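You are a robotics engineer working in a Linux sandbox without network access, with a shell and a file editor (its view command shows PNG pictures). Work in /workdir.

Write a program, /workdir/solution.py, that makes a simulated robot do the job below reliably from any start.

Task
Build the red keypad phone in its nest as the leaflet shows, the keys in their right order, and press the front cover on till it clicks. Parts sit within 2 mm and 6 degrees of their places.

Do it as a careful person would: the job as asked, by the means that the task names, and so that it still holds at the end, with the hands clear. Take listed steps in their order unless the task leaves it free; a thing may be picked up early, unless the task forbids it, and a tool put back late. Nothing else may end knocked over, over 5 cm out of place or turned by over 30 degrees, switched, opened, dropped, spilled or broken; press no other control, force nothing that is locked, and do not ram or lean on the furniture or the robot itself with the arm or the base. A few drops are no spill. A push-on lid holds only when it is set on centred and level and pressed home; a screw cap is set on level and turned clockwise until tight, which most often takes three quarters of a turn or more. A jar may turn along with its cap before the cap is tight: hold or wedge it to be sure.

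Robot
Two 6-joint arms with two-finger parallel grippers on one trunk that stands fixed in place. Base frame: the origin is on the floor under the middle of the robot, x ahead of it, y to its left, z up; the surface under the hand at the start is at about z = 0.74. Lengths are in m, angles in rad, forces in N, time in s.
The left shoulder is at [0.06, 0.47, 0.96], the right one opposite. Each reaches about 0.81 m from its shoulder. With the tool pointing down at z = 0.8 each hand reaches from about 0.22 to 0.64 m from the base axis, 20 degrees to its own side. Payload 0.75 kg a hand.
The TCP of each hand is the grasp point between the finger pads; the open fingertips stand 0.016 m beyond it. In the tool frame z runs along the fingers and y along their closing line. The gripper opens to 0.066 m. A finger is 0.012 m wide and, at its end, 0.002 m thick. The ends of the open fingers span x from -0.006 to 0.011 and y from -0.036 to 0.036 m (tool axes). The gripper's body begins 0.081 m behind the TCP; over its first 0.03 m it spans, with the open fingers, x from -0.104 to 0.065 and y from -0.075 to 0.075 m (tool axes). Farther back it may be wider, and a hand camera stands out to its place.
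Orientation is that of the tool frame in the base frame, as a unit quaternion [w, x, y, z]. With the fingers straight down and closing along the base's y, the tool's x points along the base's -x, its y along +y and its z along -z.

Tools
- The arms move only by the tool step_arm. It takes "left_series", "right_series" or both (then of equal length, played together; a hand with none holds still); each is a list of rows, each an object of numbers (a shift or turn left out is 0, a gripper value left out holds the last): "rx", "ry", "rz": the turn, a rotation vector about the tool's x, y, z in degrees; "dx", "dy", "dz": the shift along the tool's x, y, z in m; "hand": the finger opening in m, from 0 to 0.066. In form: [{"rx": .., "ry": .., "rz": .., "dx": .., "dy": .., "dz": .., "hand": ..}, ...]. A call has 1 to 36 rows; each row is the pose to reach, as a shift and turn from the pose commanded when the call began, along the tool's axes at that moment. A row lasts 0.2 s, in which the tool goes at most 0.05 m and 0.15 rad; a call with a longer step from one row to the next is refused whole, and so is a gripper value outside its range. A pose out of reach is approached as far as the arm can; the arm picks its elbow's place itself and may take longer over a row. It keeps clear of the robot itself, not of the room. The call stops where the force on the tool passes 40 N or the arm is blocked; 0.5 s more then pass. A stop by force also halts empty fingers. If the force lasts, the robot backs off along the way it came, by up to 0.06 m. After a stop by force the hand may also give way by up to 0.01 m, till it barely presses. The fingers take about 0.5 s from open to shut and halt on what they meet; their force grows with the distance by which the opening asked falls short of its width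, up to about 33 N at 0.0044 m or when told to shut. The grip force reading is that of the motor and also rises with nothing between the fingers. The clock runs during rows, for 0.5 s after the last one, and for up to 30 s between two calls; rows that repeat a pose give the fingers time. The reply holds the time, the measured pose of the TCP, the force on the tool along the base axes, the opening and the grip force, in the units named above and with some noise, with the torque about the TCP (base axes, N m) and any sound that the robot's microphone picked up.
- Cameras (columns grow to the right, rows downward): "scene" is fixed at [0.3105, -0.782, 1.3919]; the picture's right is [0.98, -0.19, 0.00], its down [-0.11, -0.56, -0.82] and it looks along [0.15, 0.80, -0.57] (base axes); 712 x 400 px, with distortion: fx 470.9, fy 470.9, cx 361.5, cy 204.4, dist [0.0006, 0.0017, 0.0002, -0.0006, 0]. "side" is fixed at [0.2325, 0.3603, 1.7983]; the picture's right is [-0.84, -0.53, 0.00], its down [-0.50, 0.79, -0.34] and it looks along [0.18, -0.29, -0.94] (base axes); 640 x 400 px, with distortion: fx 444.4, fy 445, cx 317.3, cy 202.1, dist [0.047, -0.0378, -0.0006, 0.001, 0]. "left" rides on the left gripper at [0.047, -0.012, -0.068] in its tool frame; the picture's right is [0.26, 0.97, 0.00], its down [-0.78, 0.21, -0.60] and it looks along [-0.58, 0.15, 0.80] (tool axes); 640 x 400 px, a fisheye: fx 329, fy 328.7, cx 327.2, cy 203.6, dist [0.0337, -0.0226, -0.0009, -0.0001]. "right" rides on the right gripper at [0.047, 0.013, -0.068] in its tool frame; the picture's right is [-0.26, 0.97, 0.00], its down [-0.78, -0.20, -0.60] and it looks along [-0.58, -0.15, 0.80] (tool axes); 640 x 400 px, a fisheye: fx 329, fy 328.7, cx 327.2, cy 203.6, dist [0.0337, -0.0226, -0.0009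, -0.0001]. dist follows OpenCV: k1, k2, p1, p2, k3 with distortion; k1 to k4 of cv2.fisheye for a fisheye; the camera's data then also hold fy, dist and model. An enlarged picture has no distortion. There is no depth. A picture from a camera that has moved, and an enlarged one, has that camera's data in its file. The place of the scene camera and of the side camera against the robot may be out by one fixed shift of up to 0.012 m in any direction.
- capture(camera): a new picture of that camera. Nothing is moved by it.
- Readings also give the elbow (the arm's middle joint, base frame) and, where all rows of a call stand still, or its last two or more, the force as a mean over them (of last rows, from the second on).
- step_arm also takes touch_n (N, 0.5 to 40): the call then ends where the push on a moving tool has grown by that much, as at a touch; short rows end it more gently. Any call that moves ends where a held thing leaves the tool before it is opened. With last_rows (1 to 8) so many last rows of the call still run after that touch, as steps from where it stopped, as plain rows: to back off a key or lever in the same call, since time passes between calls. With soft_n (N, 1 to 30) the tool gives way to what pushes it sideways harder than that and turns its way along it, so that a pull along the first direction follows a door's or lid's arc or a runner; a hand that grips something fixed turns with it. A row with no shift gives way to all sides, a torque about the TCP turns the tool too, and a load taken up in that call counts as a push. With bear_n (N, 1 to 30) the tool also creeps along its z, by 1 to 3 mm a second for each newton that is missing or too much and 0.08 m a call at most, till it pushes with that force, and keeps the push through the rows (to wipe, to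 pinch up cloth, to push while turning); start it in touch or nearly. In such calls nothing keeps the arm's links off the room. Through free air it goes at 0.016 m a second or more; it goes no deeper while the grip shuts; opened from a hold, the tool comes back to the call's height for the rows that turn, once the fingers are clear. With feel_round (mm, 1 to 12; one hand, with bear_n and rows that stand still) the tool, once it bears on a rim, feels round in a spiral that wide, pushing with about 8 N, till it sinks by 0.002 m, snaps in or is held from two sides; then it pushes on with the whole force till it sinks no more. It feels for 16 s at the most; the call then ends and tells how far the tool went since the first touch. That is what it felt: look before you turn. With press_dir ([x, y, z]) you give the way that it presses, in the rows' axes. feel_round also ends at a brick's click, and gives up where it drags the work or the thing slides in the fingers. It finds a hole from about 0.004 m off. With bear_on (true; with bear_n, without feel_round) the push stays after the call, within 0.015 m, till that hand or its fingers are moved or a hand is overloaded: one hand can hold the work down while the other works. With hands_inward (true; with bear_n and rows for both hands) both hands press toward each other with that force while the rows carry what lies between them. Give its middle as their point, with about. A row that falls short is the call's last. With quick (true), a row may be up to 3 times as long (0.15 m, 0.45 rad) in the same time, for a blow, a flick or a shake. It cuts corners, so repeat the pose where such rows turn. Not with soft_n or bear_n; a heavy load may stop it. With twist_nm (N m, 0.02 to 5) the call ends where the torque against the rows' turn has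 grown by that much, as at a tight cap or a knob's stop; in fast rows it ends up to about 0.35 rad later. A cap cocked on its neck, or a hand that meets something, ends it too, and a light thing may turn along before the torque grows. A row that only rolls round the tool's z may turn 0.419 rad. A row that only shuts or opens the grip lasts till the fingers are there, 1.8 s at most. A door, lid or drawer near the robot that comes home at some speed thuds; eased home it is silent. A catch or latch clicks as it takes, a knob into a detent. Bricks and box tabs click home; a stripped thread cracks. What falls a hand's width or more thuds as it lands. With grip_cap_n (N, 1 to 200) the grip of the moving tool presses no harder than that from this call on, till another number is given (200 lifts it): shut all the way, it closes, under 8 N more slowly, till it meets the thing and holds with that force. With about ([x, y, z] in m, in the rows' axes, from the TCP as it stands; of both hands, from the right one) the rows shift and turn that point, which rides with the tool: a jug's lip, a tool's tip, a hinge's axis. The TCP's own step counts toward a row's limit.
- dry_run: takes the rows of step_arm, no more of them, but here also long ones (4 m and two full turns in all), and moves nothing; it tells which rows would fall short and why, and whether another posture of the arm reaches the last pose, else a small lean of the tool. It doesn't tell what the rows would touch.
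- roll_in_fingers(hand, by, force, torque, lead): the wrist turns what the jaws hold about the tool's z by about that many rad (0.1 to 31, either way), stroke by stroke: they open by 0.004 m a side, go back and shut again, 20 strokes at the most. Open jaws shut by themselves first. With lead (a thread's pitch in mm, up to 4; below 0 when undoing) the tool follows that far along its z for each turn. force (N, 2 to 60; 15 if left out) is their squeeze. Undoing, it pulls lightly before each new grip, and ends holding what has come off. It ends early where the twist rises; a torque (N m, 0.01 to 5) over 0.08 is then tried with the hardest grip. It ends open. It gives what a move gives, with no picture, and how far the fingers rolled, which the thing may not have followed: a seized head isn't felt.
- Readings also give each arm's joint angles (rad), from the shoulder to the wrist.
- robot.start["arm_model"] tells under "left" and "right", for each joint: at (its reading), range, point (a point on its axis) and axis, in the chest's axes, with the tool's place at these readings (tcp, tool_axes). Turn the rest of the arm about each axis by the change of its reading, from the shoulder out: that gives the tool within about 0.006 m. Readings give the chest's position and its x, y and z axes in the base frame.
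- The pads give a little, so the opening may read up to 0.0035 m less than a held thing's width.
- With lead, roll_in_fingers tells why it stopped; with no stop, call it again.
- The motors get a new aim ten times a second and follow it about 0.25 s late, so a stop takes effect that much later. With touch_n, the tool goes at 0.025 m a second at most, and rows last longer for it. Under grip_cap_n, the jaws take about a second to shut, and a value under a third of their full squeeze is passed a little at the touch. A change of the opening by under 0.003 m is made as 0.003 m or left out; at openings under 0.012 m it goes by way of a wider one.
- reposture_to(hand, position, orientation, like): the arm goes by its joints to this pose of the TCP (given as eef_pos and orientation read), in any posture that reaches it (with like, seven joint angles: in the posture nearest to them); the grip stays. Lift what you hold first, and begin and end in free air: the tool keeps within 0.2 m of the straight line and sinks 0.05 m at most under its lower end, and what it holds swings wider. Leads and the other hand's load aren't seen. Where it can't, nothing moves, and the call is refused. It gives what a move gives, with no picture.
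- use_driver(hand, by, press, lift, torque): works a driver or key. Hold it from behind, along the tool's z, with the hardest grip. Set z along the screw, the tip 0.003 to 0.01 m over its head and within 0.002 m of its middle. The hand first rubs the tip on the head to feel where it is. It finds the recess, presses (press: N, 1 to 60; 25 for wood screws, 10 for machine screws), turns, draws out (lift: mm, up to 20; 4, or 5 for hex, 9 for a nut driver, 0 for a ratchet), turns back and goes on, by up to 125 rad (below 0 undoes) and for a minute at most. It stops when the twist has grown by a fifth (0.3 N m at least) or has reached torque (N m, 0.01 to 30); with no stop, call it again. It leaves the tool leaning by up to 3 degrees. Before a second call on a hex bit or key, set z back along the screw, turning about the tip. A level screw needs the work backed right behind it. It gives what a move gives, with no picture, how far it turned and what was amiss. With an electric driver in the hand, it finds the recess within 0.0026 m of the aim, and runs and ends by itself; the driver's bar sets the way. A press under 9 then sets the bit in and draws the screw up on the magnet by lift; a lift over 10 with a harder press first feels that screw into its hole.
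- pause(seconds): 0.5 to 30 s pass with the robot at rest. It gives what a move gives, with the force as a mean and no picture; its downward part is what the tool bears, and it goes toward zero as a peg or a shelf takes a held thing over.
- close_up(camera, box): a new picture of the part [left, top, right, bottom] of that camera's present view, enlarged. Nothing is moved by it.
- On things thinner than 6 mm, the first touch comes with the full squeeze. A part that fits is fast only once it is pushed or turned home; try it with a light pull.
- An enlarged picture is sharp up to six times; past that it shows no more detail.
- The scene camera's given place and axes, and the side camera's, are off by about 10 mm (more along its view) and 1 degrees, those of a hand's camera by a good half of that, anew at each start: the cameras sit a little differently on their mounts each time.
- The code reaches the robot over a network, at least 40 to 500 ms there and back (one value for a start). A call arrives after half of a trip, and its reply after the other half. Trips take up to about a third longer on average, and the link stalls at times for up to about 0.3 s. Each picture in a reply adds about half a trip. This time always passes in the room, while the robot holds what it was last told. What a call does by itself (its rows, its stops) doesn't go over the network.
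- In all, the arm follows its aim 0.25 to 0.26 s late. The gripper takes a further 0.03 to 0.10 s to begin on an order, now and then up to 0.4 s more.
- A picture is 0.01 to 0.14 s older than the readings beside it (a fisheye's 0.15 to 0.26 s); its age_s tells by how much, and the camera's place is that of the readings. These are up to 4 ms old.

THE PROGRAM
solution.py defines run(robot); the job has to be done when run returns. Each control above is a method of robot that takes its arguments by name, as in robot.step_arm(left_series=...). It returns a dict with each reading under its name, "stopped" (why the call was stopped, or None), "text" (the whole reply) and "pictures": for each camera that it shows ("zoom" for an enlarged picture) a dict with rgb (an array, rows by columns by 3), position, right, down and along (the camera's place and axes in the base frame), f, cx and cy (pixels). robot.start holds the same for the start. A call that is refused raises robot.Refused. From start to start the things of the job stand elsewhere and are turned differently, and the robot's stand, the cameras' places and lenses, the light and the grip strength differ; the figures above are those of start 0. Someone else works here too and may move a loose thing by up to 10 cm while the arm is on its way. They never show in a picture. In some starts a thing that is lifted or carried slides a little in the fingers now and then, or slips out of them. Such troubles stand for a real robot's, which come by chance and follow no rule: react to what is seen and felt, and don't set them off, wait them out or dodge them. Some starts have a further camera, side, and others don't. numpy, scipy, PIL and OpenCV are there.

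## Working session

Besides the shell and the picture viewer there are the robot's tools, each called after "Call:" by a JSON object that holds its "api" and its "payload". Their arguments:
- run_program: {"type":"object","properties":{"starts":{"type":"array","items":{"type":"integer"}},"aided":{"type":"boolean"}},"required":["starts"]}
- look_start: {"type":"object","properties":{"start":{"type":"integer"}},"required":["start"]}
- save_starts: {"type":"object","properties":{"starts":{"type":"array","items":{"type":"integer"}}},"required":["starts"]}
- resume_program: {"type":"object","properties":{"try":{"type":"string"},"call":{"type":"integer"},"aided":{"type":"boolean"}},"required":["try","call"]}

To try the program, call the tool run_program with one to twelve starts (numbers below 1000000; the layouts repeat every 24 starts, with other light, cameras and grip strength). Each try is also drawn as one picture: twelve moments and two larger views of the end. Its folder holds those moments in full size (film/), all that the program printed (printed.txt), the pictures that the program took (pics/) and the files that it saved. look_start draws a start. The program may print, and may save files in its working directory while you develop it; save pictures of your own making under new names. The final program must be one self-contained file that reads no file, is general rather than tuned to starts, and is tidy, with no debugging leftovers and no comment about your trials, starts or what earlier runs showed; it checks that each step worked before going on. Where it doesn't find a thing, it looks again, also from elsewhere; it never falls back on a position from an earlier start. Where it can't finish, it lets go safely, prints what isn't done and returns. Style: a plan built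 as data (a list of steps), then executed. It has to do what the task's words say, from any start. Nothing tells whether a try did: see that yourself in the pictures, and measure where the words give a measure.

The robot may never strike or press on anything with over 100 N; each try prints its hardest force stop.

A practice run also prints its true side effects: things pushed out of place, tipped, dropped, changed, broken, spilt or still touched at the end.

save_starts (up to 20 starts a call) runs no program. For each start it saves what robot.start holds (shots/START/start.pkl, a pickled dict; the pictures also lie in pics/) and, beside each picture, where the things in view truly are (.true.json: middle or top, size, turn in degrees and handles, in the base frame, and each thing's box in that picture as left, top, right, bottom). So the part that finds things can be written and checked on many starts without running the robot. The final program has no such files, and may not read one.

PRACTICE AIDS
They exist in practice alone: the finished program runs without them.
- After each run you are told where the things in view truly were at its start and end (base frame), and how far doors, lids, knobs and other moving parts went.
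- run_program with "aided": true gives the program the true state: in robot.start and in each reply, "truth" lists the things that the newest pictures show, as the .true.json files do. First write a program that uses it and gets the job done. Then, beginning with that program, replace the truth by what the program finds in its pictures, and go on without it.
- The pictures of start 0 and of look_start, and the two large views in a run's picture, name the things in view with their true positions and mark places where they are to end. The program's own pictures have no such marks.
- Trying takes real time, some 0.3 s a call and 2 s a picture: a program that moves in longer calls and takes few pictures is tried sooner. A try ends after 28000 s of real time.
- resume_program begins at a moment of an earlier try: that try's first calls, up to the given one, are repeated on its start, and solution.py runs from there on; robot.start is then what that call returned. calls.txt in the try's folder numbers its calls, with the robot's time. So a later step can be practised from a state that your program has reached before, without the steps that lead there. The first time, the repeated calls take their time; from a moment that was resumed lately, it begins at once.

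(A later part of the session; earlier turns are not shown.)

```bash
cd /workdir; cat src/3_vision.py
```

```text
# ---------------------------------------------------------------- fitting shapes to pictures

OVERSAMPLE = 2
NEAREST = 0.004
HIDDEN = 1
PROFILE = 5
REACH = 4
PROFILE_WEIGHTS = np.exp(-0.5 * (np.arange(-PROFILE, PROFILE + 1) / 2.2) ** 2).astype(np.float32)


class Picture:
    """A pinhole picture, the pose of its camera and the shapes that hide a part of it."""

    def __init__(self, rgb, focal, centre, camera, hiding=()):
        self.rgb, self.focal, self.centre, self.camera, self.hiding = rgb, focal, centre, camera, hiding
        self.size = np.array(rgb.shape[1::-1])
        self.hues = None

    def project(self, seen):
        """The pixels of points given in the camera's frame."""
        return seen[..., :2] / np.maximum(seen[..., 2:], NEAREST) * self.focal + self.centre

    def pixels(self, points):
        return self.project(carry(inverse(self.camera), points))

    def shows(self, pixels, margin=0):
        return ((pixels >= margin) & (pixels <= self.size - 1 - margin)).all(axis=-1)

    def scale_at(self, point):
        """Pixels per metre at a point."""
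        return self.focal / max(carry(inverse(self.camera), point)[2], NEAREST)

    def cut_out(self, points, reduction):
        """The part of the picture about these points, made smaller."""
        pixels, margin = self.pixels(points), 20 * reduction
        low = np.clip(pixels.min(axis=0) - margin, 0, self.size - 2 * reduction).astype(int)
        high = np.clip(pixels.max(axis=0) + margin, low + 2 * reduction, self.size).astype(int)
        size = (high - low) // reduction
        high = low + size * reduction
        rgb = cv2.resize(self.rgb[low[1]:high[1], low[0]:high[0]], tuple(size), interpolation=cv2.INTER_AREA)
        return Picture(cv2.GaussianBlur(rgb.astype(np.float32), (0, 0), 0.6), self.focal / reduction,
                       (self.centre - low + 0.5) / reduction - 0.5, self.camera, self.hiding)


def normals_of(quads):
    normals = np.cross(quads[:, 1] - quads[:, 0], quads[:, 3] - quads[:, 0])
    return normals / (np.linalg.norm(normals, axis=1, keepdims=True) + 1e-18)


def facing(quads, eye):
    return ((eye - quads[:, 0]) * normals_of(quads)).sum(axis=1) > 0


def in_front(loop):
    """What is left of a loop of points before the camera."""
    if loop[:, 2].min() >= NEAREST:
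        return loop
    kept = []
    for a, b in zip(loop, np.roll(loop, -1, 0)):
        if a[2] >= NEAREST:
            kept.append(a)
        if (a[2] >= NEAREST) != (b[2] >= NEAREST):
            kept.append(a + (b - a) * (NEAREST - a[2]) / (b[2] - a[2]))
    return np.reshape(kept, (-1, 3))


def paint(canvas, picture, shape, place, first, plain=False):
    """Paint the numbers of a shape's faces from far to near: two for each slab, for light and for shade."""
    seen = inverse(picture.camera) @ place
    eye = inverse(seen)[:3, 3]

    def grid(points):
        return np.round(np.clip((picture.project(points) + 0.5) * OVERSAMPLE - 0.5, -3e4, 3e4) * 16).astype(np.int32)

    def loops_of(rings):
        return [loop for loop in (grid(in_front(carry(seen, ring))) for ring in rings) if len(loop)]

    faces = []
    for index, (slab, (under, over)) in enumerate(zip(shape.slabs, shape.caps)):
        if eye[2] > slab.top * MM:
            faces.append((slab.top * MM - eye[2], index, 2 * index + (place[2, 2] < 0.5), loops_of(over)))
        elif eye[2] < slab.bottom * MM < slab.top * MM:
            faces.append((eye[2] - slab.bottom * MM, -index, 2 * index + (place[2, 2] > -0.5), loops_of(under)))
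    front = facing(shape.pieces, eye)
    pieces = shape.pieces[front]
    numbers = 2 * shape.piece_slab[front] + (normals_of(pieces) @ place[2, :3] < 0.75)
    away, quads = (pieces.mean(axis=1) - eye).round(7), carry(seen, pieces)
    faces += [(-abs(step[2]), -np.hypot(step[0], step[1]), number, loops_of([piece]) if near else [drawn])
              for step, number, piece, drawn, near in zip(away, numbers, pieces, grid(quads),
                                                          quads[..., 2].min(axis=1) < NEAREST)]
    for _, _, number, loops in sorted(faces, key=lambda face: face[:2]):
        if loops:
            cv2.fillPoly(canvas, loops, int(first if plain else first + number), cv2.LINE_8, 4)


def render(picture, scene):
    """The face numbers that (shape, pose) pairs give, their colours, and the last shape's first number."""
    canvas = np.zeros(picture.size[::-1] * OVERSAMPLE, np.uint16)
    colours, first = [np.array([COLOURS["mat"], COLOURS["dark"]], np.float32)], 0
    for shape, place in scene:
        first = sum(map(len, colours))
        paint(canvas, picture, shape, place, first)
        colours.append(shape.colours)
    for shape, place in picture.hiding:
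        paint(canvas, picture, shape, place, HIDDEN, plain=True)
    return canvas, np.vstack(colours), first


def face_at(canvas, pixels):
    index = np.round((pixels + 0.5) * OVERSAMPLE - 0.5).astype(int)
    return canvas[np.clip(index[..., 1], 0, canvas.shape[0] - 1),
                  np.clip(index[..., 0], 0, canvas.shape[1] - 1)].astype(int)


def edge_points(picture, shape, place, canvas, first):
    """Points along the visible edges: in the shape, in the picture, their normals and their trust."""
    seen = inverse(picture.camera) @ place
    eye, walls = inverse(seen)[:3, 3], shape.walls
    tall = walls[:, 3, 2] > walls[:, 0, 2]
    front = facing(walls, eye)
    starts = np.vstack([walls[:, 3], walls[:, 0], walls[:, 0]])
    ends = np.vstack([walls[:, 2], walls[:, 1], walls[:, 3]])
    trust = np.tile(shape.wall_trust, 3) * np.concatenate([
        front | (eye[2] > walls[:, 3, 2]), tall & (front | (eye[2] < walls[:, 0, 2])),
        tall & (front != front[shape.previous_wall])])
    seen_starts, seen_ends = carry(seen, starts), carry(seen, ends)
    lines = picture.project(seen_ends) - picture.project(seen_starts)
    lengths = np.linalg.norm(lines, axis=1)
    usable = np.minimum(lengths, 1500) * (trust > 0) * (np.minimum(seen_starts[:, 2], seen_ends[:, 2]) > 0.01)
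    run = np.cumsum(usable)
    spacing = np.clip(run[-1] / 600, 2.5, 7)
    marks = np.arange(spacing / 2, run[-1], spacing)
    edge = np.searchsorted(run, marks)
    points = ends[edge] + (starts[edge] - ends[edge]) * ((run[edge] - marks) / usable[edge])[:, None]
    pixels = picture.project(carry(seen, points))
    normals = lines[edge, ::-1] * (1, -1) / lengths[edge, None]
    faces = face_at(canvas, pixels[:, None] + normals[:, None] * np.array([-1, 1, -3.5, 3.5])[:, None])
    own = (faces[:, :2] - first) // 2 == np.tile(shape.wall_slab, 3)[edge, None]
    keep = (faces[:, 0] != faces[:, 1]) & own.any(axis=1) & (faces != HIDDEN).all(axis=1) & picture.shows(pixels, 4)
    return points[keep], pixels[keep], normals[keep], trust[edge][keep] * spacing / 6


@dataclass
class Edges:
    """Points of a shape, each with the line in the picture on which it was found."""
    points: np.ndarray
    normals: np.ndarray
    offsets: np.ndarray
    weights: np.ndarray
    sought: float

    def misses(self, picture, place):
        """How many pixels each point is off its line, and how that changes with a twist of the shape."""
        seen = inverse(picture.camera) @ place
        points = carry(seen, self.points)
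        inward = -(self.normals * points[:, :2]).sum(axis=1) / points[:, 2]
        slopes = np.column_stack([self.normals, inward]) * (picture.focal / points[:, 2:]) @ seen[:3, :3]
        return ((self.normals * picture.project(points)).sum(axis=1) - self.offsets,
                np.hstack([slopes, np.cross(self.points, slopes)]))


def find_edges(picture, shape, place, behind):
    """Search across each edge for the change of colour that the rendering has there."""
    canvas, colours, first = render(picture, [*behind, (shape, place)])
    points, pixels, normals, trust = edge_points(picture, shape, place, canvas, first)
    if len(points) < 8:
        return None

    def across(steps):
        return pixels[:, None] + normals[:, None] * steps[:, None]

    wanted = colours[face_at(canvas, across(np.arange(-4 * (PROFILE + 3), 4 * (PROFILE + 3) + 1) / 4))]
    wanted = cv2.GaussianBlur(wanted, (0, 1), sigmaX=3.6, sigmaY=0.01)[:, ::4]
    wanted = (wanted[:, 2:] - wanted[:, :-2])[:, 2:-2]
    line, along = across(np.arange(-PROFILE - REACH - 1, PROFILE + REACH + 2)), normals[:, None, ::-1] * (-1, 1)
    found = sum(cv2.remap(picture.rgb, (line + step * along).astype(np.float32), None, cv2.INTER_LINEAR,
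                          borderMode=cv2.BORDER_REPLICATE) for step in (-1.3, 0, 1.3)) / 3
    found = np.lib.stride_tricks.sliding_window_view(found[:, 2:] - found[:, :-2], 2 * PROFILE + 1, axis=1)
    strength = np.einsum("nkc,nkc,k->n", wanted, wanted, PROFILE_WEIGHTS)[:, None] + 1e-6
    likeness = np.einsum("ndck,nkc->nd", found, wanted * PROFILE_WEIGHTS[:, None]) / np.sqrt(
        strength * (np.einsum("ndck,ndck,k->nd", found, found, PROFILE_WEIGHTS) + 60 + 0.02 * strength))
    steps = np.arange(-REACH, REACH + 1)
    best = np.argmax((likeness - 0.12 * (steps / REACH) ** 2)[:, 1:-1], axis=1) + 1
    before, peak, after = (likeness[np.arange(len(best)), best + k] for k in (-1, 0, 1))
    shift = steps[best] + np.clip(0.5 * (before - after) / np.minimum(before - 2 * peak + after, -1e-6), -1, 1)
    sought = trust * np.clip(np.sqrt(strength[:, 0]) / 60, 0, 1)
    sure = np.clip((peak - 0.45) / 0.35, 0, 1) * (peak >= np.maximum(before, after) - 0.03)
    return Edges(points, normals, (normals * pixels).sum(axis=1) + shift, sought * sure, sought.sum())


def spread(shift, angle):
    """The covariance of a pose with so much doubt in its position and its turn."""
    return np.diag(np.concatenate([np.broadcast_to(shift, 3), np.broadcast_to(angle, 3)]) ** 2)


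@dataclass
class Estimate:
    """A pose, its covariance in its own axes, and the share of the edges that bore it out."""
    pose: np.ndarray
    covariance: np.ndarray
    score: float = 0.0

    def moved(self, frame):
        return Estimate(frame @ self.pose, self.covariance, self.score)

    def loosened(self, shift, angle):
        return Estimate(self.pose, self.covariance + spread(shift, angle), self.score)


def fused(first, second):
    """Two independent estimates of one pose, taken together."""
    gain = first.covariance @ np.linalg.inv(first.covariance + second.covariance)
    return Estimate(first.pose @ twist(gain @ difference(first.pose, second.pose)),
                    first.covariance - gain @ first.covariance, min(first.score, second.score))


CAMERA_DOUBT = spread(0.25 * MM, 0.15 * DEG)
FINEST_SCALE = 4 / MM


def reductions_for(picture, shape, guess, finest):
    """From the coarsest picture that the guess needs down to the finest."""
    scale = picture.scale_at(carry(guess.pose, shape.middle))
    doubt = np.sqrt(np.diag(guess.covariance))
    blur = (doubt[:3].max() + doubt[3:].max() * shape.radius * 0.5) * scale
    coarsest = min(blur / 1.5, np.sort(shape.size)[1] * scale / 7)
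    levels = [level for level in (16, 11, 8, 5, 3, 2, 1) if finest < level <= coarsest]
    return levels + [finest, finest]


def fit(picture, shape, guess, behind=(), camera_doubt=CAMERA_DOUBT, finest=1, start=None):
    """What is known of a shape's pose once this picture is added to the guess."""
    start = start or guess
    place = start.pose
    finest = max(finest, int(picture.scale_at(carry(place, shape.middle)) / FINEST_SCALE))
    pull = np.linalg.inv(guess.covariance + camera_doubt)
    for reduction in reductions_for(picture, shape, start, finest):
        part = picture.cut_out(carry(place, shape.walls.reshape(-1, 3)), reduction)
        edges = find_edges(part, shape, place, behind)
        if edges is None and reduction == finest:
            return Estimate(guess.pose, guess.covariance)
        if edges is None:
            continue
        for tolerance in (2.0, 2.0, 1.2, 1.0, 0.8):
            misses, slopes = edges.misses(part, place)
            weights = edges.weights / (1 + (misses / tolerance) ** 2) ** 2
            information = slopes.T @ (slopes * weights[:, None])
            gradient = slopes.T @ (weights * misses)
            last = place
            place = place @ twist(-np.linalg.solve(information + pull, gradient + pull @ difference(guess.pose, place)))
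    score = (edges.weights * np.exp(-0.5 * misses ** 2)).sum() / max(edges.sought, 8.0)
    ray = unit(carry(inverse(place), picture.camera[:3, 3]))
    depth_doubt = picture.focal / picture.scale_at(place[:3, 3]) * 0.08 * MM / shape.radius
    doubt = camera_doubt + np.pad(np.outer(ray, ray) * depth_doubt ** 2, (0, 3))
    damping = np.linalg.inv(np.eye(6) + information @ doubt)
    prior = np.linalg.inv(guess.covariance)
    covariance = np.linalg.inv(damping @ information + prior)
    step = -covariance @ (damping @ gradient + prior @ difference(guess.pose, last))
    return Estimate(last @ twist(step), covariance, score)


# ---------------------------------------------------------------- searching pictures for shapes

HUES = {"mat": (-0.46, -0.245), "white": (-0.01, 0.02), "red": (0.52, 0.26), "green": (-0.42, 0.06),
        "blue": (-0.21, -0.47), "yellow": (0.12, 0.42), "dark": (-0.07, -0.06)}
MAT, WHITE, DARK = (list(HUES).index(name) for name in ("mat", "white", "dark"))
INK = len(HUES)
FACES = {"top": np.eye(3), "near side": about_x(-np.pi / 2), "far side": about_x(np.pi / 2), "foot": about_x(np.pi)}
CHANCE = np.random.default_rng(1)


def hue_of(rgb):
    """The number of the nearest hue, for colours as they are in neutral light."""
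    rgb = np.asarray(rgb, np.float32)
    light = rgb.max(axis=-1)
    red = (rgb[..., 0] - rgb[..., 1]) / (light + 30)
    yellow = ((rgb[..., 0] + rgb[..., 1]) / 2 - rgb[..., 2]) / (light + 30)
    hue = np.argmin([(red - a) ** 2 + (yellow - b) ** 2 for a, b in HUES.values()], axis=0)
    return np.where((hue == WHITE) | (hue == DARK), np.where(light > 112, WHITE, DARK),
                    np.where(light < 45, DARK, hue)).astype(np.uint8)


HUE_TABLE = hue_of(np.moveaxis(np.mgrid[2:256:4, 2:256:4, 2:256:4], 0, -1))


def hues_in(picture):
    """The hue of each pixel, with the light judged by the colour of the mat."""
    if picture.hues is None:
        red, green, blue = sample = picture.rgb[::4, ::4].reshape(-1, 3).T.astype(float)
        mat = (green > 1.5 * red) & (blue > 1.5 * red) & (np.abs(green - blue) < 0.2 * green) & (green > 60)
        gain = np.array(COLOURS["mat"]) / np.median(sample[:, mat], axis=1) if mat.mean() > 0.02 else np.ones(3)
        rgb = cv2.GaussianBlur(picture.rgb, (3, 3), 0.6) * gain.astype(np.float32)
        picture.hues = HUE_TABLE[tuple(np.moveaxis(np.minimum(rgb, 255).astype(np.uint8) // 4, -1, 0))]
    return picture.hues


def hidden_in(picture):
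    return render(picture, [])[0][::OVERSAMPLE, ::OVERSAMPLE] == HIDDEN


def with_ink(hues, rgb, scale):
    """The hues, with a spot of ink for each small dark mark that white encloses."""
    light, hues = np.uint8(rgb[..., 0]), hues.copy()
    brightest = cv2.dilate(light, np.ones((int(4 * MM * scale) | 1,) * 2, np.uint8))
    stats = cv2.connectedComponentsWithStats(np.uint8((light < 0.7 * brightest) | (brightest < 100)), connectivity=4)[2]
    for left, top, width, height, _ in stats[1:]:
        if 1.7 * MM < max(width, height) / scale < 7.5 * MM:
            cv2.circle(hues, (int(left + width // 2), int(top + height // 2)), int(3.2 * MM * scale), INK, -1)
    return hues


def hue_shares(hues, reduction):
    """How much of each hue there is about each pixel of a smaller picture."""
    return np.array([cv2.GaussianBlur(cv2.resize((hues == hue).astype(np.float32), None, fx=1 / reduction,
                                                 fy=1 / reduction, interpolation=cv2.INTER_AREA), (0, 0), 1.1)
                     for hue in range(INK + 1)])


@functools.cache
def probes_of(shape, face):
    """Points on a face of the shape and round it, in groups by the hue to expect, with that hue's share."""
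    extent = np.abs(FACES[face] @ shape.size)
    grain = float(np.clip(shape.radius / 14, 0.55 * MM, 3 * MM))
    count = 4 * (int(extent[:2].max() / grain) + 12)
    to_face = pose(FACES[face], -FACES[face] @ shape.middle - UP * extent[2] / 2)
    view = Picture(np.zeros((count, count, 3)), 4 / grain, np.full(2, (count - 1) / 2), pose(about_x(np.pi), UP))
    canvas, colours, _ = render(view, [(shape, to_face)])
    hues = hue_of(colours)[canvas]
    shares = hue_shares(with_ink(hues, colours[canvas], 4 * OVERSAMPLE / grain) if shape.lettered else hues, 4 * OVERSAMPLE)
    x, y = (np.mgrid[:count // 4, :count // 4][::-1] - (count / 4 - 1) / 2) * grain * np.array([1, -1])[:, None, None]
    outside = np.maximum(np.abs(x) - extent[0] / 2, np.abs(y) - extent[1] / 2) / grain
    groups = []
    for hue, share in enumerate(shares):
        chosen = (outside > 1.5) & (outside < 3) if hue == MAT else share > max(0.6 * share.max(), 0.12)
        points = np.column_stack([x[chosen], y[chosen], np.zeros(chosen.sum())])
        if len(points):
            order = [0]
            while len(order) < min(len(points), 20):
                order.append(np.linalg.norm(points[:, None] - points[order], axis=2).min(axis=1).argmax())
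            groups.append((hue, points[order], share[chosen][order], share[outside < 0].sum()))
    return to_face, grain, groups


def search(picture, shape, face, height, allowed=None, count=3):
    """The likeliest poses of a shape that lies on a surface at about this height, with this face up."""
    to_face, grain, groups = probes_of(shape, face)
    level, eye = height - carry(to_face, shape.corners)[:, 2].min(), picture.camera[:3, 3]
    aim = picture.camera[:3, :3] @ np.append((picture.size / 2 - picture.centre) / picture.focal, 1)
    middle = eye + aim * (level - eye[2]) / min(aim[2], -0.3)
    reduction = max(picture.scale_at(middle) * grain, 1.0)
    hues = with_ink(hues_in(picture), picture.rgb, picture.scale_at(middle)) if shape.lettered else hues_in(picture)
    shares = hue_shares(hues, reduction)
    shares[MAT] = 0.4 + 0.6 * shares[MAT]
    unseen = cv2.resize(hidden_in(picture).astype(np.float32), shares.shape[:0:-1], interpolation=cv2.INTER_AREA)
    shares = np.pad(shares * (1 - unseen), ((0, 0), (1, 1), (1, 1)))
    unseen = np.pad(unseen, 1, constant_values=1)
    to_camera = inverse(picture.camera)

    def cells(seen):
        index = np.clip((picture.project(seen) + 0.5) / reduction + 1, 0, np.array(unseen.shape[::-1]) - 1)
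        return index[..., 1].astype(np.int32) * unseen.shape[1] + index[..., 0].astype(np.int32)

    def scores(rotations, positions, probes):
        rotations = (to_camera[:3, :3] @ rotations).astype(np.float32).transpose(0, 2, 1)
        positions = carry(to_camera, positions).astype(np.float32)[:, None]
        total = 1.0
        for hue, points, wanted, _ in groups:
            index = cells(points[:probes].astype(np.float32) @ rotations + positions)
            met = np.minimum(shares[hue].take(index) / wanted[:probes], 1) + 0.45 * unseen.take(index)
            total = total * (0.03 + np.minimum(met, 1).mean(axis=1))
        return total ** (1 / len(groups))

    reach = 1.6 * (eye[2] - level)
    grid = np.mgrid[-reach:reach:1.5 * grain, -reach:reach:1.5 * grain].reshape(2, -1).T
    spots = np.column_stack([grid + middle[:2], np.full(len(grid), level)])
    spots = spots[picture.shows(picture.pixels(spots)) & (np.linalg.norm(grid, axis=1) <= reach)]
    spots = spots[allowed(spots)] if allowed else spots
    window = (int(2 * shape.radius / grain) | 1,) * 2
    for hue, _, _, amount in groups[1:]:
        around = cv2.boxFilter(shares[hue] + 0.2 * unseen * min(amount / window[0] ** 2, 1), -1, window, normalize=False)
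        spots = spots[around.take(cells(carry(to_camera, spots))) > 0.25 * amount]
    if not len(spots):
        return []
    turns = np.array([about_z(yaw) for yaw in np.arange(0, 360, 12) * DEG])
    table = np.array([scores(rotation[None], spots, 7) for rotation in turns])
    best = np.argsort(-table, axis=None)[:150 * count]
    best = best[table.take(best) > 0.45]
    rotations, positions = turns[best // len(spots)], spots[best % len(spots)]
    found = []
    while len(found) < 2 * count and len(positions):
        rotation, position = rotations[0], positions[0]
        apart = np.linalg.norm(positions - position, axis=1) > 4 * grain
        apart |= np.abs(rotations[:, :, 0] @ rotation[:, 0]) < 0.85
        rotations, positions = rotations[apart], positions[apart]
        found.append(polish(scores, rotation, position, grain, eye))
    found.sort(key=lambda candidate: -candidate[0])
    doubt = spread(np.array([grain, grain, 6 * MM]), np.array([15, 15, 7]) * DEG)
    doubt = np.kron(np.eye(2), FACES[face].T) @ doubt @ np.kron(np.eye(2), FACES[face])
    return [Estimate(place @ to_face, doubt, score) for score, place in found[:count]]


def polish(scores, rotation, position, grain, eye):
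    """Improve a rough pose by trying others about it, tilted ones too."""
    change = np.zeros(6)
    steps = np.array([grain, grain, 0.02, 14 * DEG, 14 * DEG, 6 * DEG])
    for _ in range(4):
        tries = change + CHANCE.normal(size=(160, 6)) * steps
        tries[:, 2] = np.clip(tries[:, 2], -0.03, 0.1)
        rotations = Rotation.from_rotvec(tries[:, 3:]).as_matrix() @ rotation
        positions = position + tries[:, :3] * (1, 1, 0) + (eye - position) * tries[:, 2:3]
        results = scores(rotations, positions, None) * (1 - 0.15 * (tries[:, 3:5] ** 2).sum(axis=1))
        order = np.argsort(-results)
        change, steps = tries[order[:12]].mean(axis=0), 0.5 * steps + 0.4 * tries[order[:12]].std(axis=0)
    return float(results[order[0]]), pose(turn(change[3:]) @ rotation, position + change[:3] * (1, 1, 0)
                                          + (eye - position) * change[2])


def turned_round(estimate, shape):
    """The same estimate with the shape's ends exchanged, about its axis that is nearest to upright."""
    half_turn = np.diag(np.where(np.arange(3) == np.abs(estimate.pose[2, :3]).argmax(), 1.0, -1.0))
    return Estimate(estimate.pose @ turned_about(shape.middle, half_turn), estimate.covariance)


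def likeness(picture, shape, place):
    """How well the colours within a shape's outline go with its rendering, from -1 to 1."""
    reduction = max(int(picture.scale_at(place[:3, 3]) * shape.radius / 90), 1)
    part = picture.cut_out(carry(place, shape.corners), reduction)
    canvas, colours, first = render(part, [(shape, place)])
    drawn = cv2.GaussianBlur(cv2.resize(colours[canvas], tuple(part.size), interpolation=cv2.INTER_AREA), (0, 0), 0.9)
    within = cv2.erode(np.uint8(canvas >= first), np.ones((5, 5), np.uint8))[::OVERSAMPLE, ::OVERSAMPLE] > 0
    if within.sum() < 12:
        return 0.0
    drawn, shown = drawn[within] - drawn[within].mean(axis=0), part.rgb[within] - part.rgb[within].mean(axis=0)
    return float((drawn * shown).sum() / np.sqrt((drawn ** 2 + 4).sum() * (shown ** 2 + 4).sum()))


def standing_out(picture, shape, place):
    """How far the hues within a shape's outline are its own, and those round it are others."""
    canvas, colours, first = render(picture, [(shape, place)])
    canvas, hues = canvas[::OVERSAMPLE, ::OVERSAMPLE], hues_in(picture)
    own = canvas >= first
    distance = cv2.distanceTransform(np.uint8(~own), cv2.DIST_L2, 3) / picture.scale_at(place[:3, 3])
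    around = (distance > 0.7 * MM) & (distance < 2.5 * MM) & (canvas != HIDDEN)
    if not own.any() or not around.any():
        return 0.0
    expected = hue_of(colours)[canvas[own]]
    return float((hues[own] == expected).mean() * (hues[around] != np.bincount(expected).argmax()).mean())


def recognise(picture, shapes, guess, behind=()):
    """Which of these shapes of one size lies near the guess, and which way round: its key and its estimate."""
    first = next(iter(shapes.values()))
    rough = int(np.clip(picture.scale_at(guess.pose[:3, 3]) * first.radius / 70, 1, 3))
    best = max((fit(picture, first, way, behind, finest=rough) for way in (guess, turned_round(guess, first))),
               key=lambda estimate: estimate.score)
    for _ in range(2):
        key, way = max(itertools.product(shapes, (best, turned_round(best, first))),
                       key=lambda choice: likeness(picture, shapes[choice[0]], choice[1].pose))
        best = fit(picture, shapes[key], Estimate(way.pose, guess.covariance), behind,
                   start=way.loosened(0.7 * MM, 2 * DEG))
        if best.score < 0.25:
            break
    return key, best
```

```bash
cd /workdir; cat src/5_finding.py src/6_planner.py
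```

```text
# ---------------------------------------------------------------- finding parts

DIGIT_ROWS = tuple(name for name in SHAPES if name.startswith("row "))
SYMMETRY = {"motor": 360, "speaker": 2, "earpiece": 2}
LEAST_SCORE = 0.42
LEAST_LIKENESS = {"back shell": 0.35, "key frame": 0.4, "motor": 0.55, "display": 0.3}
SMALL = 0.025


def family_of(name):
    """The parts that look like this one but for their print."""
    return {other: SHAPES[other] for other in (DIGIT_ROWS if name in DIGIT_ROWS else [name])}


def faces_of(name):
    """The faces that a part may have on top: only small ones are looked for when they have fallen over."""
    return list(FACES) if SHAPES[name].radius < SMALL else ["top"]


def face_up(place):
    return max(FACES, key=lambda face: place[2, :3] @ FACES[face][2])


def middle_of(name, estimate):
    return carry(estimate.pose, SHAPES[name].middle)


def squared_up(name, estimate, like):
    """Of the poses in which a symmetric part looks the same, the one that is turned most like another."""
    step = 2 * np.pi / SYMMETRY.get(name, 1)
    spin = about_z(np.round(yaw_of(inverse(estimate.pose) @ like) / step) * step)
    both = np.kron(np.eye(2), spin)
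    return Estimate(estimate.pose @ pose(spin), both.T @ estimate.covariance @ both, estimate.score)


def conviction(picture, name, estimate):
    """How well a picture bears out a part, from 0 to 1."""
    shape = SHAPES[name]
    if estimate.score < LEAST_SCORE:
        return 0.0
    if unit(carry(inverse(estimate.pose), picture.camera[:3, 3]))[2] < 0.35:
        alike, least = standing_out(picture, shape, estimate.pose), max(0.5, 0.33 / estimate.score)
    else:
        alike, least = likeness(picture, shape, estimate.pose), LEAST_LIKENESS.get(name, 0.65)
    return estimate.score * alike if alike > least else 0.0


def rests_near(name, estimate, height):
    return -0.014 < carry(estimate.pose, SHAPES[name].corners)[:, 2].min() - height < 0.035


def sightings_in(pictures, family, face, height, allowed):
    """The convincing sightings of a family's members, as (conviction, name, estimate)."""
    shape = next(iter(family.values()))
    guesses = [(guess, picture) for picture in pictures
               for guess in search(picture, shape, face, height + 0.004, allowed, 2 + len(family))]
    sightings = []
    for guess, picture in sorted(guesses, key=lambda pair: -pair[0].score)[:6 + 5 * len(family)]:
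        name, seen = recognise(picture, family, guess)
        if rests_near(name, seen, height) and allowed(middle_of(name, seen)):
            sightings.append((conviction(picture, name, seen), name, seen))
    return [sighting for sighting in sightings if sighting[0] > 0]


def find_parts(pictures, names, known, table, with_nest=False):
    """For each of the named parts that the pictures seem to show, where it may be, the likeliest place first."""
    found = {}
    for upright, name in itertools.product((True, False), sorted(names, key=lambda name: -SHAPES[name].radius)):
        if name in found:
            continue
        others = {**known, **{other: places[0] for other, places in found.items() if face_up(places[0].pose) == "top"}}
        allowed = table.may_hold(SHAPES[name], [(SHAPES[other], seen.pose) for other, seen in others.items()], with_nest)
        family = family_of(name) if upright else {name: SHAPES[name]}
        sightings = [sighting for face in faces_of(name) if (face == "top") == upright
                     for sighting in sightings_in(pictures, family, face, table.height, allowed)]
        for _, member, seen in sorted(sightings, key=lambda sighting: -sighting[0]):
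            if member in names and all(np.linalg.norm((seen.pose - other.pose)[:2, 3]) > 0.015
                                       for other in found.get(member, ())):
                found.setdefault(member, []).append(seen)
    return found


def tilted_variants(name, guess):
    """A guess, and for a small part the same one leaning steeply to each side."""
    middle = SHAPES[name].middle
    axes = [guess.pose[:3, :3].T @ axis for axis in (guess.pose[:3, 0], np.cross(UP, guess.pose[:3, 0]))]
    leans = [turn(axis * angle) for axis in axes for angle in (-45 * DEG, 45 * DEG) if SHAPES[name].radius < SMALL]
    return [guess] + [Estimate(guess.pose @ turned_about(middle, lean), spread(3 * MM, 15 * DEG)) for lean in leans]


def in_both(pictures, name, guess, behind):
    """A part as two pictures from different sides show it: (conviction, name, estimate)."""
    first, second = pictures
    name, seen = recognise(first, family_of(name), guess, behind)
    if seen.score < LEAST_SCORE:
        return 0.0, name, seen
    shape, ray = SHAPES[name], unit(seen.pose[:3, 3] - first.camera[:3, 3])
    depths = (0.0, -4 * MM, 4 * MM) if shape.radius < SMALL else (0.0,)
    other = max((fit(second, shape, Estimate(shifted(seen.pose, ray * depth), spread(4 * MM, 6 * DEG)), behind)
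                 for depth in depths), key=lambda estimate: estimate.score)
    both = fused(seen, other)
    return min(conviction(picture, name, fit(picture, shape, Estimate(both.pose, spread(0.5 * MM, DEG)), behind))
               for picture in pictures), name, both


def study(pictures, name, guess, height, behind=()):
    """The best account of what lies near a guess, from two close pictures."""
    centre, shape = middle_of(name, guess), SHAPES[name]
    best = max((in_both(order, name, guess, behind) for order in (pictures, pictures[::-1])), key=lambda b: b[0])
    for face, order in itertools.product(faces_of(name), (pictures, pictures[::-1])):
        if best[0] > 0.4 and tilt_of(best[2].pose) < 35 * DEG:
            break
        for other in search(order[0], shape, face, max(centre[2] - shape.middle[2], height), count=1,
                            allowed=lambda points: np.linalg.norm((points - centre)[:, :2], axis=1) < 0.025):
            for variant in tilted_variants(name, other):
                best = max(best, in_both(order, name, variant, behind), key=lambda b: b[0])
    return best


# ---------------------------------------------------------------- planning grasps

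WIDEST_GRASP = 0.057
TIP_WIDTH = 0.01
PICK_MARGINS = ((5 * MM, 0.0), (3.5 * MM, 0.6), (2.2 * MM, 1.8))
RELEASE = 4.5 * MM
HOVER = 0.03
STAGING_NEAR = np.array([0.35, 0.02])
STAGING_COST = 5.0
TURNS_LEFT = {"top": 0, "near side": 1, "far side": 1, "foot": 2}
BARS = {"front cover": (((24.9, -24), (6.2, 44)), ((-24.9, -24), (6.2, 44)), ((0, -57), (34, 9.9)))}


@dataclass
class Grasp:
    """The tool's pose in a part's frame, the part's width between the fingers, and how poor a grasp that is.

    A grasp that is askew needs more room than that width, and may turn the part till it is held squarely.
    """
    hold: np.ndarray
    width: float
    cost: float = 0.0
    room: float = 0.0
    square: np.ndarray = None


@dataclass
class Move:
    """A part is taken by this arm with this grasp, and put down in its seat or, for now, on the table."""
    cost: float
    arm: Arm
    grasp: Grasp
    opening: float
    target: np.ndarray
    to_seat: bool


def pinches(length, width, thick, leans):
    """Ways to pinch a block across its width: the tool's pose over the middle of its top, the spot pinched, the cost."""
    depths = [thick] + ([thick + 1.5 * MM] if thick < 4 * MM else []) + [
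        depth for depth in np.array([2.2, 3, 3.7, 4.5, 6]) * MM if depth < thick - 0.9 * MM]
    steps = int((length / 2 - 7 * MM) / (7 * MM if width < 0.02 else 12 * MM))
    offsets = np.linspace(-1, 1, 2 * steps + 1) * (length / 2 - 9 * MM) if steps > 0 else [0.0]
    for lean, offset, depth in itertools.product(leans, offsets, depths):
        tool = tool_pose((0, 0, 0), 0, lean)
        downhill = np.array([-np.sign(tool[2, 0] + 1e-9), 0, 0])
        touching = min(TIP_WIDTH, depth / (abs(np.sin(lean)) + 1e-9))
        corner, middle = carry(tool, [TIP + downhill * TIP_WIDTH / 2, TIP + downhill * (TIP_WIDTH - touching) / 2])
        tool[:3, 3] = offset - middle[0], 0, -depth - corner[2]
        yield tool, np.array([offset, 0, -depth / 2]), (
            (3 * MM / min(depth, thick + 0.7 * MM, 4.5 * MM)) ** 2 + 1.5 * (1 - touching / TIP_WIDTH)
            + 2 * abs(offset) / length + 2.5 * max(-lean, 0))


def blocks_of(name, face, with_bars):
    """What can be pinched when this face is up: a frame on its top with y across it, its length, width and thickness."""
    shape = SHAPES[name]
    to_part = inverse(pose(FACES[face], -FACES[face] @ shape.middle))
    extent = np.abs(FACES[face] @ shape.size)
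    blocks = [((0, 0), extent[:2])] + [np.array(bar) * MM for bar in BARS.get(name, ()) if with_bars]
    for (centre, size), yaw in itertools.product(blocks, range(0, 360, 15 if (name, face) == ("motor", "top") else 90)):
        length, width = size[::-1] if yaw % 180 == 90 else size
        if width < WIDEST_GRASP and (size is blocks[0][1] or width < length):
            yield to_part @ pose(about_z(yaw * DEG), [*centre, extent[2] / 2]), length, width, extent[2]


@functools.cache
def square_grasps(name, face):
    return [Grasp(frame @ tool, width, cost) for frame, length, width, thick in blocks_of(name, face, False)
            for tool, _, cost in pinches(length, width, thick, np.arange(-45, 46, 5) * DEG)]


def askew_grasps(name, face):
    """Grasps that reach farther: with the hand leaning far, and rolled and turned against the part."""
    for frame, length, width, thick in blocks_of(name, face, True):
        pinched = pinches(length, width, thick, np.array([-50, -42, 25, 34, 41]) * DEG)
        for (tool, spot, cost), roll, skew in itertools.product(pinched, *[np.arange(-24, 25, 8) * DEG] * 2):
            room = width / np.cos(skew) / np.cos(roll) - width + 0.025 * np.tan(abs(skew)) + thick * np.tan(abs(roll))
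            sunk = pose(None, -UP * width / 2 * np.tan(abs(roll)) * (width > 0.012))
            if width + room < WIDEST_GRASP and abs(roll) + abs(skew) < 41 * DEG:
                yield Grasp(frame @ sunk @ turned_about(spot, about_z(skew) @ about_x(roll)) @ tool, width,
                            cost + 1 + (5 + 150 * width) * np.hypot(roll, skew), room, frame @ tool)


def resting(shape, rotation, spot):
    """The pose of a shape that is turned so and touches a surface at this spot."""
    corners = (shape.corners - shape.middle) @ rotation.T
    return pose(rotation, spot - UP * corners[:, 2].min() - rotation @ shape.middle)


class Planner:
    """Chooses how to take one part and where to put it, in the workplace as it is known now."""

    def __init__(self, place, step):
        self.place, self.step, self.name, self.shape = place, step, step.part, SHAPES[step.part]
        self.others = place.loose_things(step.part)
        self.terrains = [place.table.ground(self.others), relief_of(place.nest, place.built)]
        self.seat = place.seat_of(step.part)
        tilts = np.array([-1, -0.55, 0.55, 1]) * 1.1 * MM / self.shape.radius if self.shape.radius < 0.03 else ()
        self.seats = [(0.0, self.seat)] + [
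            (2 * abs(tilt) * self.shape.radius / MM, resting(self.shape, self.seat[:3, :3] @ about(tilt), self.seat[:3, 3]))
            for about in (about_x, about_y) for tilt in tilts]

    def gaps(self, points):
        return np.minimum(*(terrain.gaps(points) for terrain in self.terrains))

    def posture_cost(self, arm, tool):
        joints = arm.solve(tool, 0.02)
        if joints is None or arm.solve(shifted(tool, UP * HOVER)) is None:
            return np.inf
        room = self.gaps(carry(tool, PALM)).min()
        if room < 0.003:
            return np.inf
        return (20 * max(joints[1] - 1.14, 0) + 25 * max(1.1 - joints[2], 0) ** 2 + 3 * max(0.55 - joints[4], 0)
                + 0.3 * abs(joints[3]) + 3 * max(abs(joints[5]) - 2.7, 0) + 120 * max(0.018 - room, 0)
                + 3 * (1 + tool[2, 2]))

    def pick_cost(self, arm, grasp, source):
        """What speaks against taking the part so, and how far to open the fingers for it."""
        tool = source @ grasp.hold
        cost = self.posture_cost(arm, tool) if abs(tool[2, 1]) < 0.6 else np.inf
        if cost == np.inf or carry(tool, finger_points(grasp.width))[:, 2].min() < self.place.table.height - 1.5 * MM:
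            return np.inf, WIDE_OPEN
        choices = []
        for margin, extra in PICK_MARGINS:
            opening = min(round(grasp.width + grasp.room + 2 * margin, 3), WIDE_OPEN)
            hits = np.clip(-(self.gaps(carry(tool, finger_points(opening))) + 0.8 * MM) / (2.5 * MM), 0, 1)
            choices.append((cost + extra + 6 * hits.max() + 40 * hits.mean(), opening))
        return min(choices)

    def drop(self, grasp, target):
        """How far above its target the part must be let go, so that the fingers touch nothing."""
        points = np.vstack([finger_points(grasp.width + extra, margin=0.3) for extra in (0.0, RELEASE)])
        return max(-self.gaps(carry(target @ grasp.hold, points)).min(), 0.0)

    def put_cost(self, arm, grasp, target, most_drop):
        cost = self.posture_cost(arm, target @ grasp.hold)
        drop = self.drop(grasp, target) if cost < np.inf else 0.0
        return cost + 1.5 * drop / MM if drop <= most_drop else np.inf

    def seating(self, arm, grasp, slack=0.0):
        """The cost of seating the part with this grasp, and its pose then: level, or a little tilted for reach."""
        best = np.inf, self.seat
        for extra, target in self.seats:
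            if extra < best[0] - 2:
                cost = extra + self.put_cost(arm, grasp, target, 0.5 * self.step.guide * MM + slack)
                best = min(best, (cost, target), key=lambda way: way[0])
        return best

    def seatings(self):
        """The moves that seat the part, without the cost of picking it up, the cheapest first."""
        moves = []
        for arm, grasp in itertools.product(self.place.arms.values(), square_grasps(self.name, "top")):
            cost, target = self.seating(arm, grasp)
            if cost < np.inf:
                moves.append(Move(grasp.cost + cost, arm, grasp, WIDE_OPEN, target, True))
        if not moves:
            raise Trouble("no arm reaches the seat of the %s" % self.name)
        return sorted(moves, key=lambda move: move.cost)

    def stagings(self):
        """Poses on the table from which the part can go on, as (cost of the rest, pose), the cheapest first."""
        spots = self.place.table.open_spots(self.shape.radius + 0.025, STAGING_NEAR, self.others)
        options = []
        for spot, yaw, face in itertools.product(spots, np.arange(0, 360, 30) * DEG, faces_of(self.name)):
            target = resting(self.shape, about_z(yaw) @ FACES[face], spot)
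            if face == "top":
                rest = min(move.cost + self.pick_cost(move.arm, move.grasp, target)[0] for move in self.seatings[:15])
            else:
                rest = self.seatings[0].cost + 25 * TURNS_LEFT[face]
            options.append((STAGING_COST + rest, target))
            for (axis, about), steps in itertools.product(((1, about_x), (0, about_y)), (-2, -1, 1, 2)):
                lean = steps * min(15 * DEG, 0.01 / np.abs(FACES[face] @ self.shape.size)[axis])
                if face == "top" or (abs(steps), axis) == (1, 1):
                    options.append((STAGING_COST + rest + 2.1 * abs(steps),
                                    resting(self.shape, about_z(yaw) @ about(lean) @ FACES[face], spot)))
        return sorted(options, key=lambda option: option[0])

    def via_table(self, picks, best):
        """The best of a given move and those that follow one of these picks by putting the part on the table."""
        picks = sorted(picks, key=lambda pick: pick.cost)[:400]
        for rest, target in self.stagings:
            for pick in picks:
                if pick.cost + rest >= best.cost:
                    break
                if target[2, :3] @ pick.grasp.hold[:3, 2] < -0.6:
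                    cost = pick.cost + rest + self.put_cost(pick.arm, pick.grasp, target, 6 * MM)
                    if cost < best.cost:
                        best = Move(cost, pick.arm, pick.grasp, pick.opening, target, False)
        return best

    def best_move(self, source, failed):
        """The best move from where the part lies. Grasps like those that have failed count as worse."""
        source = shifted(source, UP * (self.place.table.height - self.place.table.height_under(self.shape, source)))

        def picked(arm, grasp):
            cost, opening = self.pick_cost(arm, grasp, source)
            for other in failed if cost < np.inf else ():
                unlike = difference(grasp.hold, other.grasp.hold) / np.repeat([0.012, 0.4], 3)
                cost += 4 * np.exp(-unlike @ unlike) * (other.arm is arm)
            return Move(grasp.cost + cost, arm, grasp, opening, None, False)

        best = Move(np.inf, None, None, WIDE_OPEN, None, False)
        for move in self.seatings:
            if move.cost < best.cost:
                pick = picked(move.arm, move.grasp)
                cost = move.cost + pick.cost - move.grasp.cost
                if cost < best.cost:
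                    best = Move(cost, move.arm, move.grasp, pick.opening, move.target, True)
        faces = [face for face in faces_of(self.name) if source[2, :3] @ FACES[face][2] > 0.4]
        arms = [arm for arm in self.place.arms.values() if np.linalg.norm((source[:3, 3] - SHOULDER[arm.side])[:2]) < 0.82]
        for grasps_of, extra in ((square_grasps, 3), (askew_grasps, 9)):
            if best.cost > self.seatings[0].cost + STAGING_COST + extra:
                picks = (picked(arm, grasp) for face in faces for grasp in grasps_of(self.name, face) for arm in arms)
                best = self.via_table([pick for pick in picks if pick.cost < np.inf], best)
        if best.cost == np.inf:
            raise Trouble("no hand can take the %s where it lies" % self.name)
        return best

    def anywhere(self, arm, grasp):
        """A pose on the table for the part as it hangs in the fingers now."""
        rotation = (arm.tool @ inverse(grasp.hold))[:3, :3]
        spots = self.place.table.open_spots(self.shape.radius + 0.025, STAGING_NEAR, self.others)
        return min((resting(self.shape, about_z(yaw) @ rotation, spot) for spot in spots for yaw in np.arange(24) * 15 * DEG),
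                   key=lambda target: self.posture_cost(arm, target @ grasp.hold))

    def move_as_held(self, arm, grasp, to_seat):
        """Where to put the part, given how it has come to sit in the fingers."""
        cost, target = self.seating(arm, grasp, 0.8 * MM)
        best = Move(cost if to_seat else np.inf, arm, grasp, WIDE_OPEN, target, True)
        if best.cost == np.inf:
            best = self.via_table([Move(0.0, arm, grasp, WIDE_OPEN, None, False)], best)
        if best.cost == np.inf:
            raise Trouble("the %s cannot be put down as it is held" % self.name)
        return best
```

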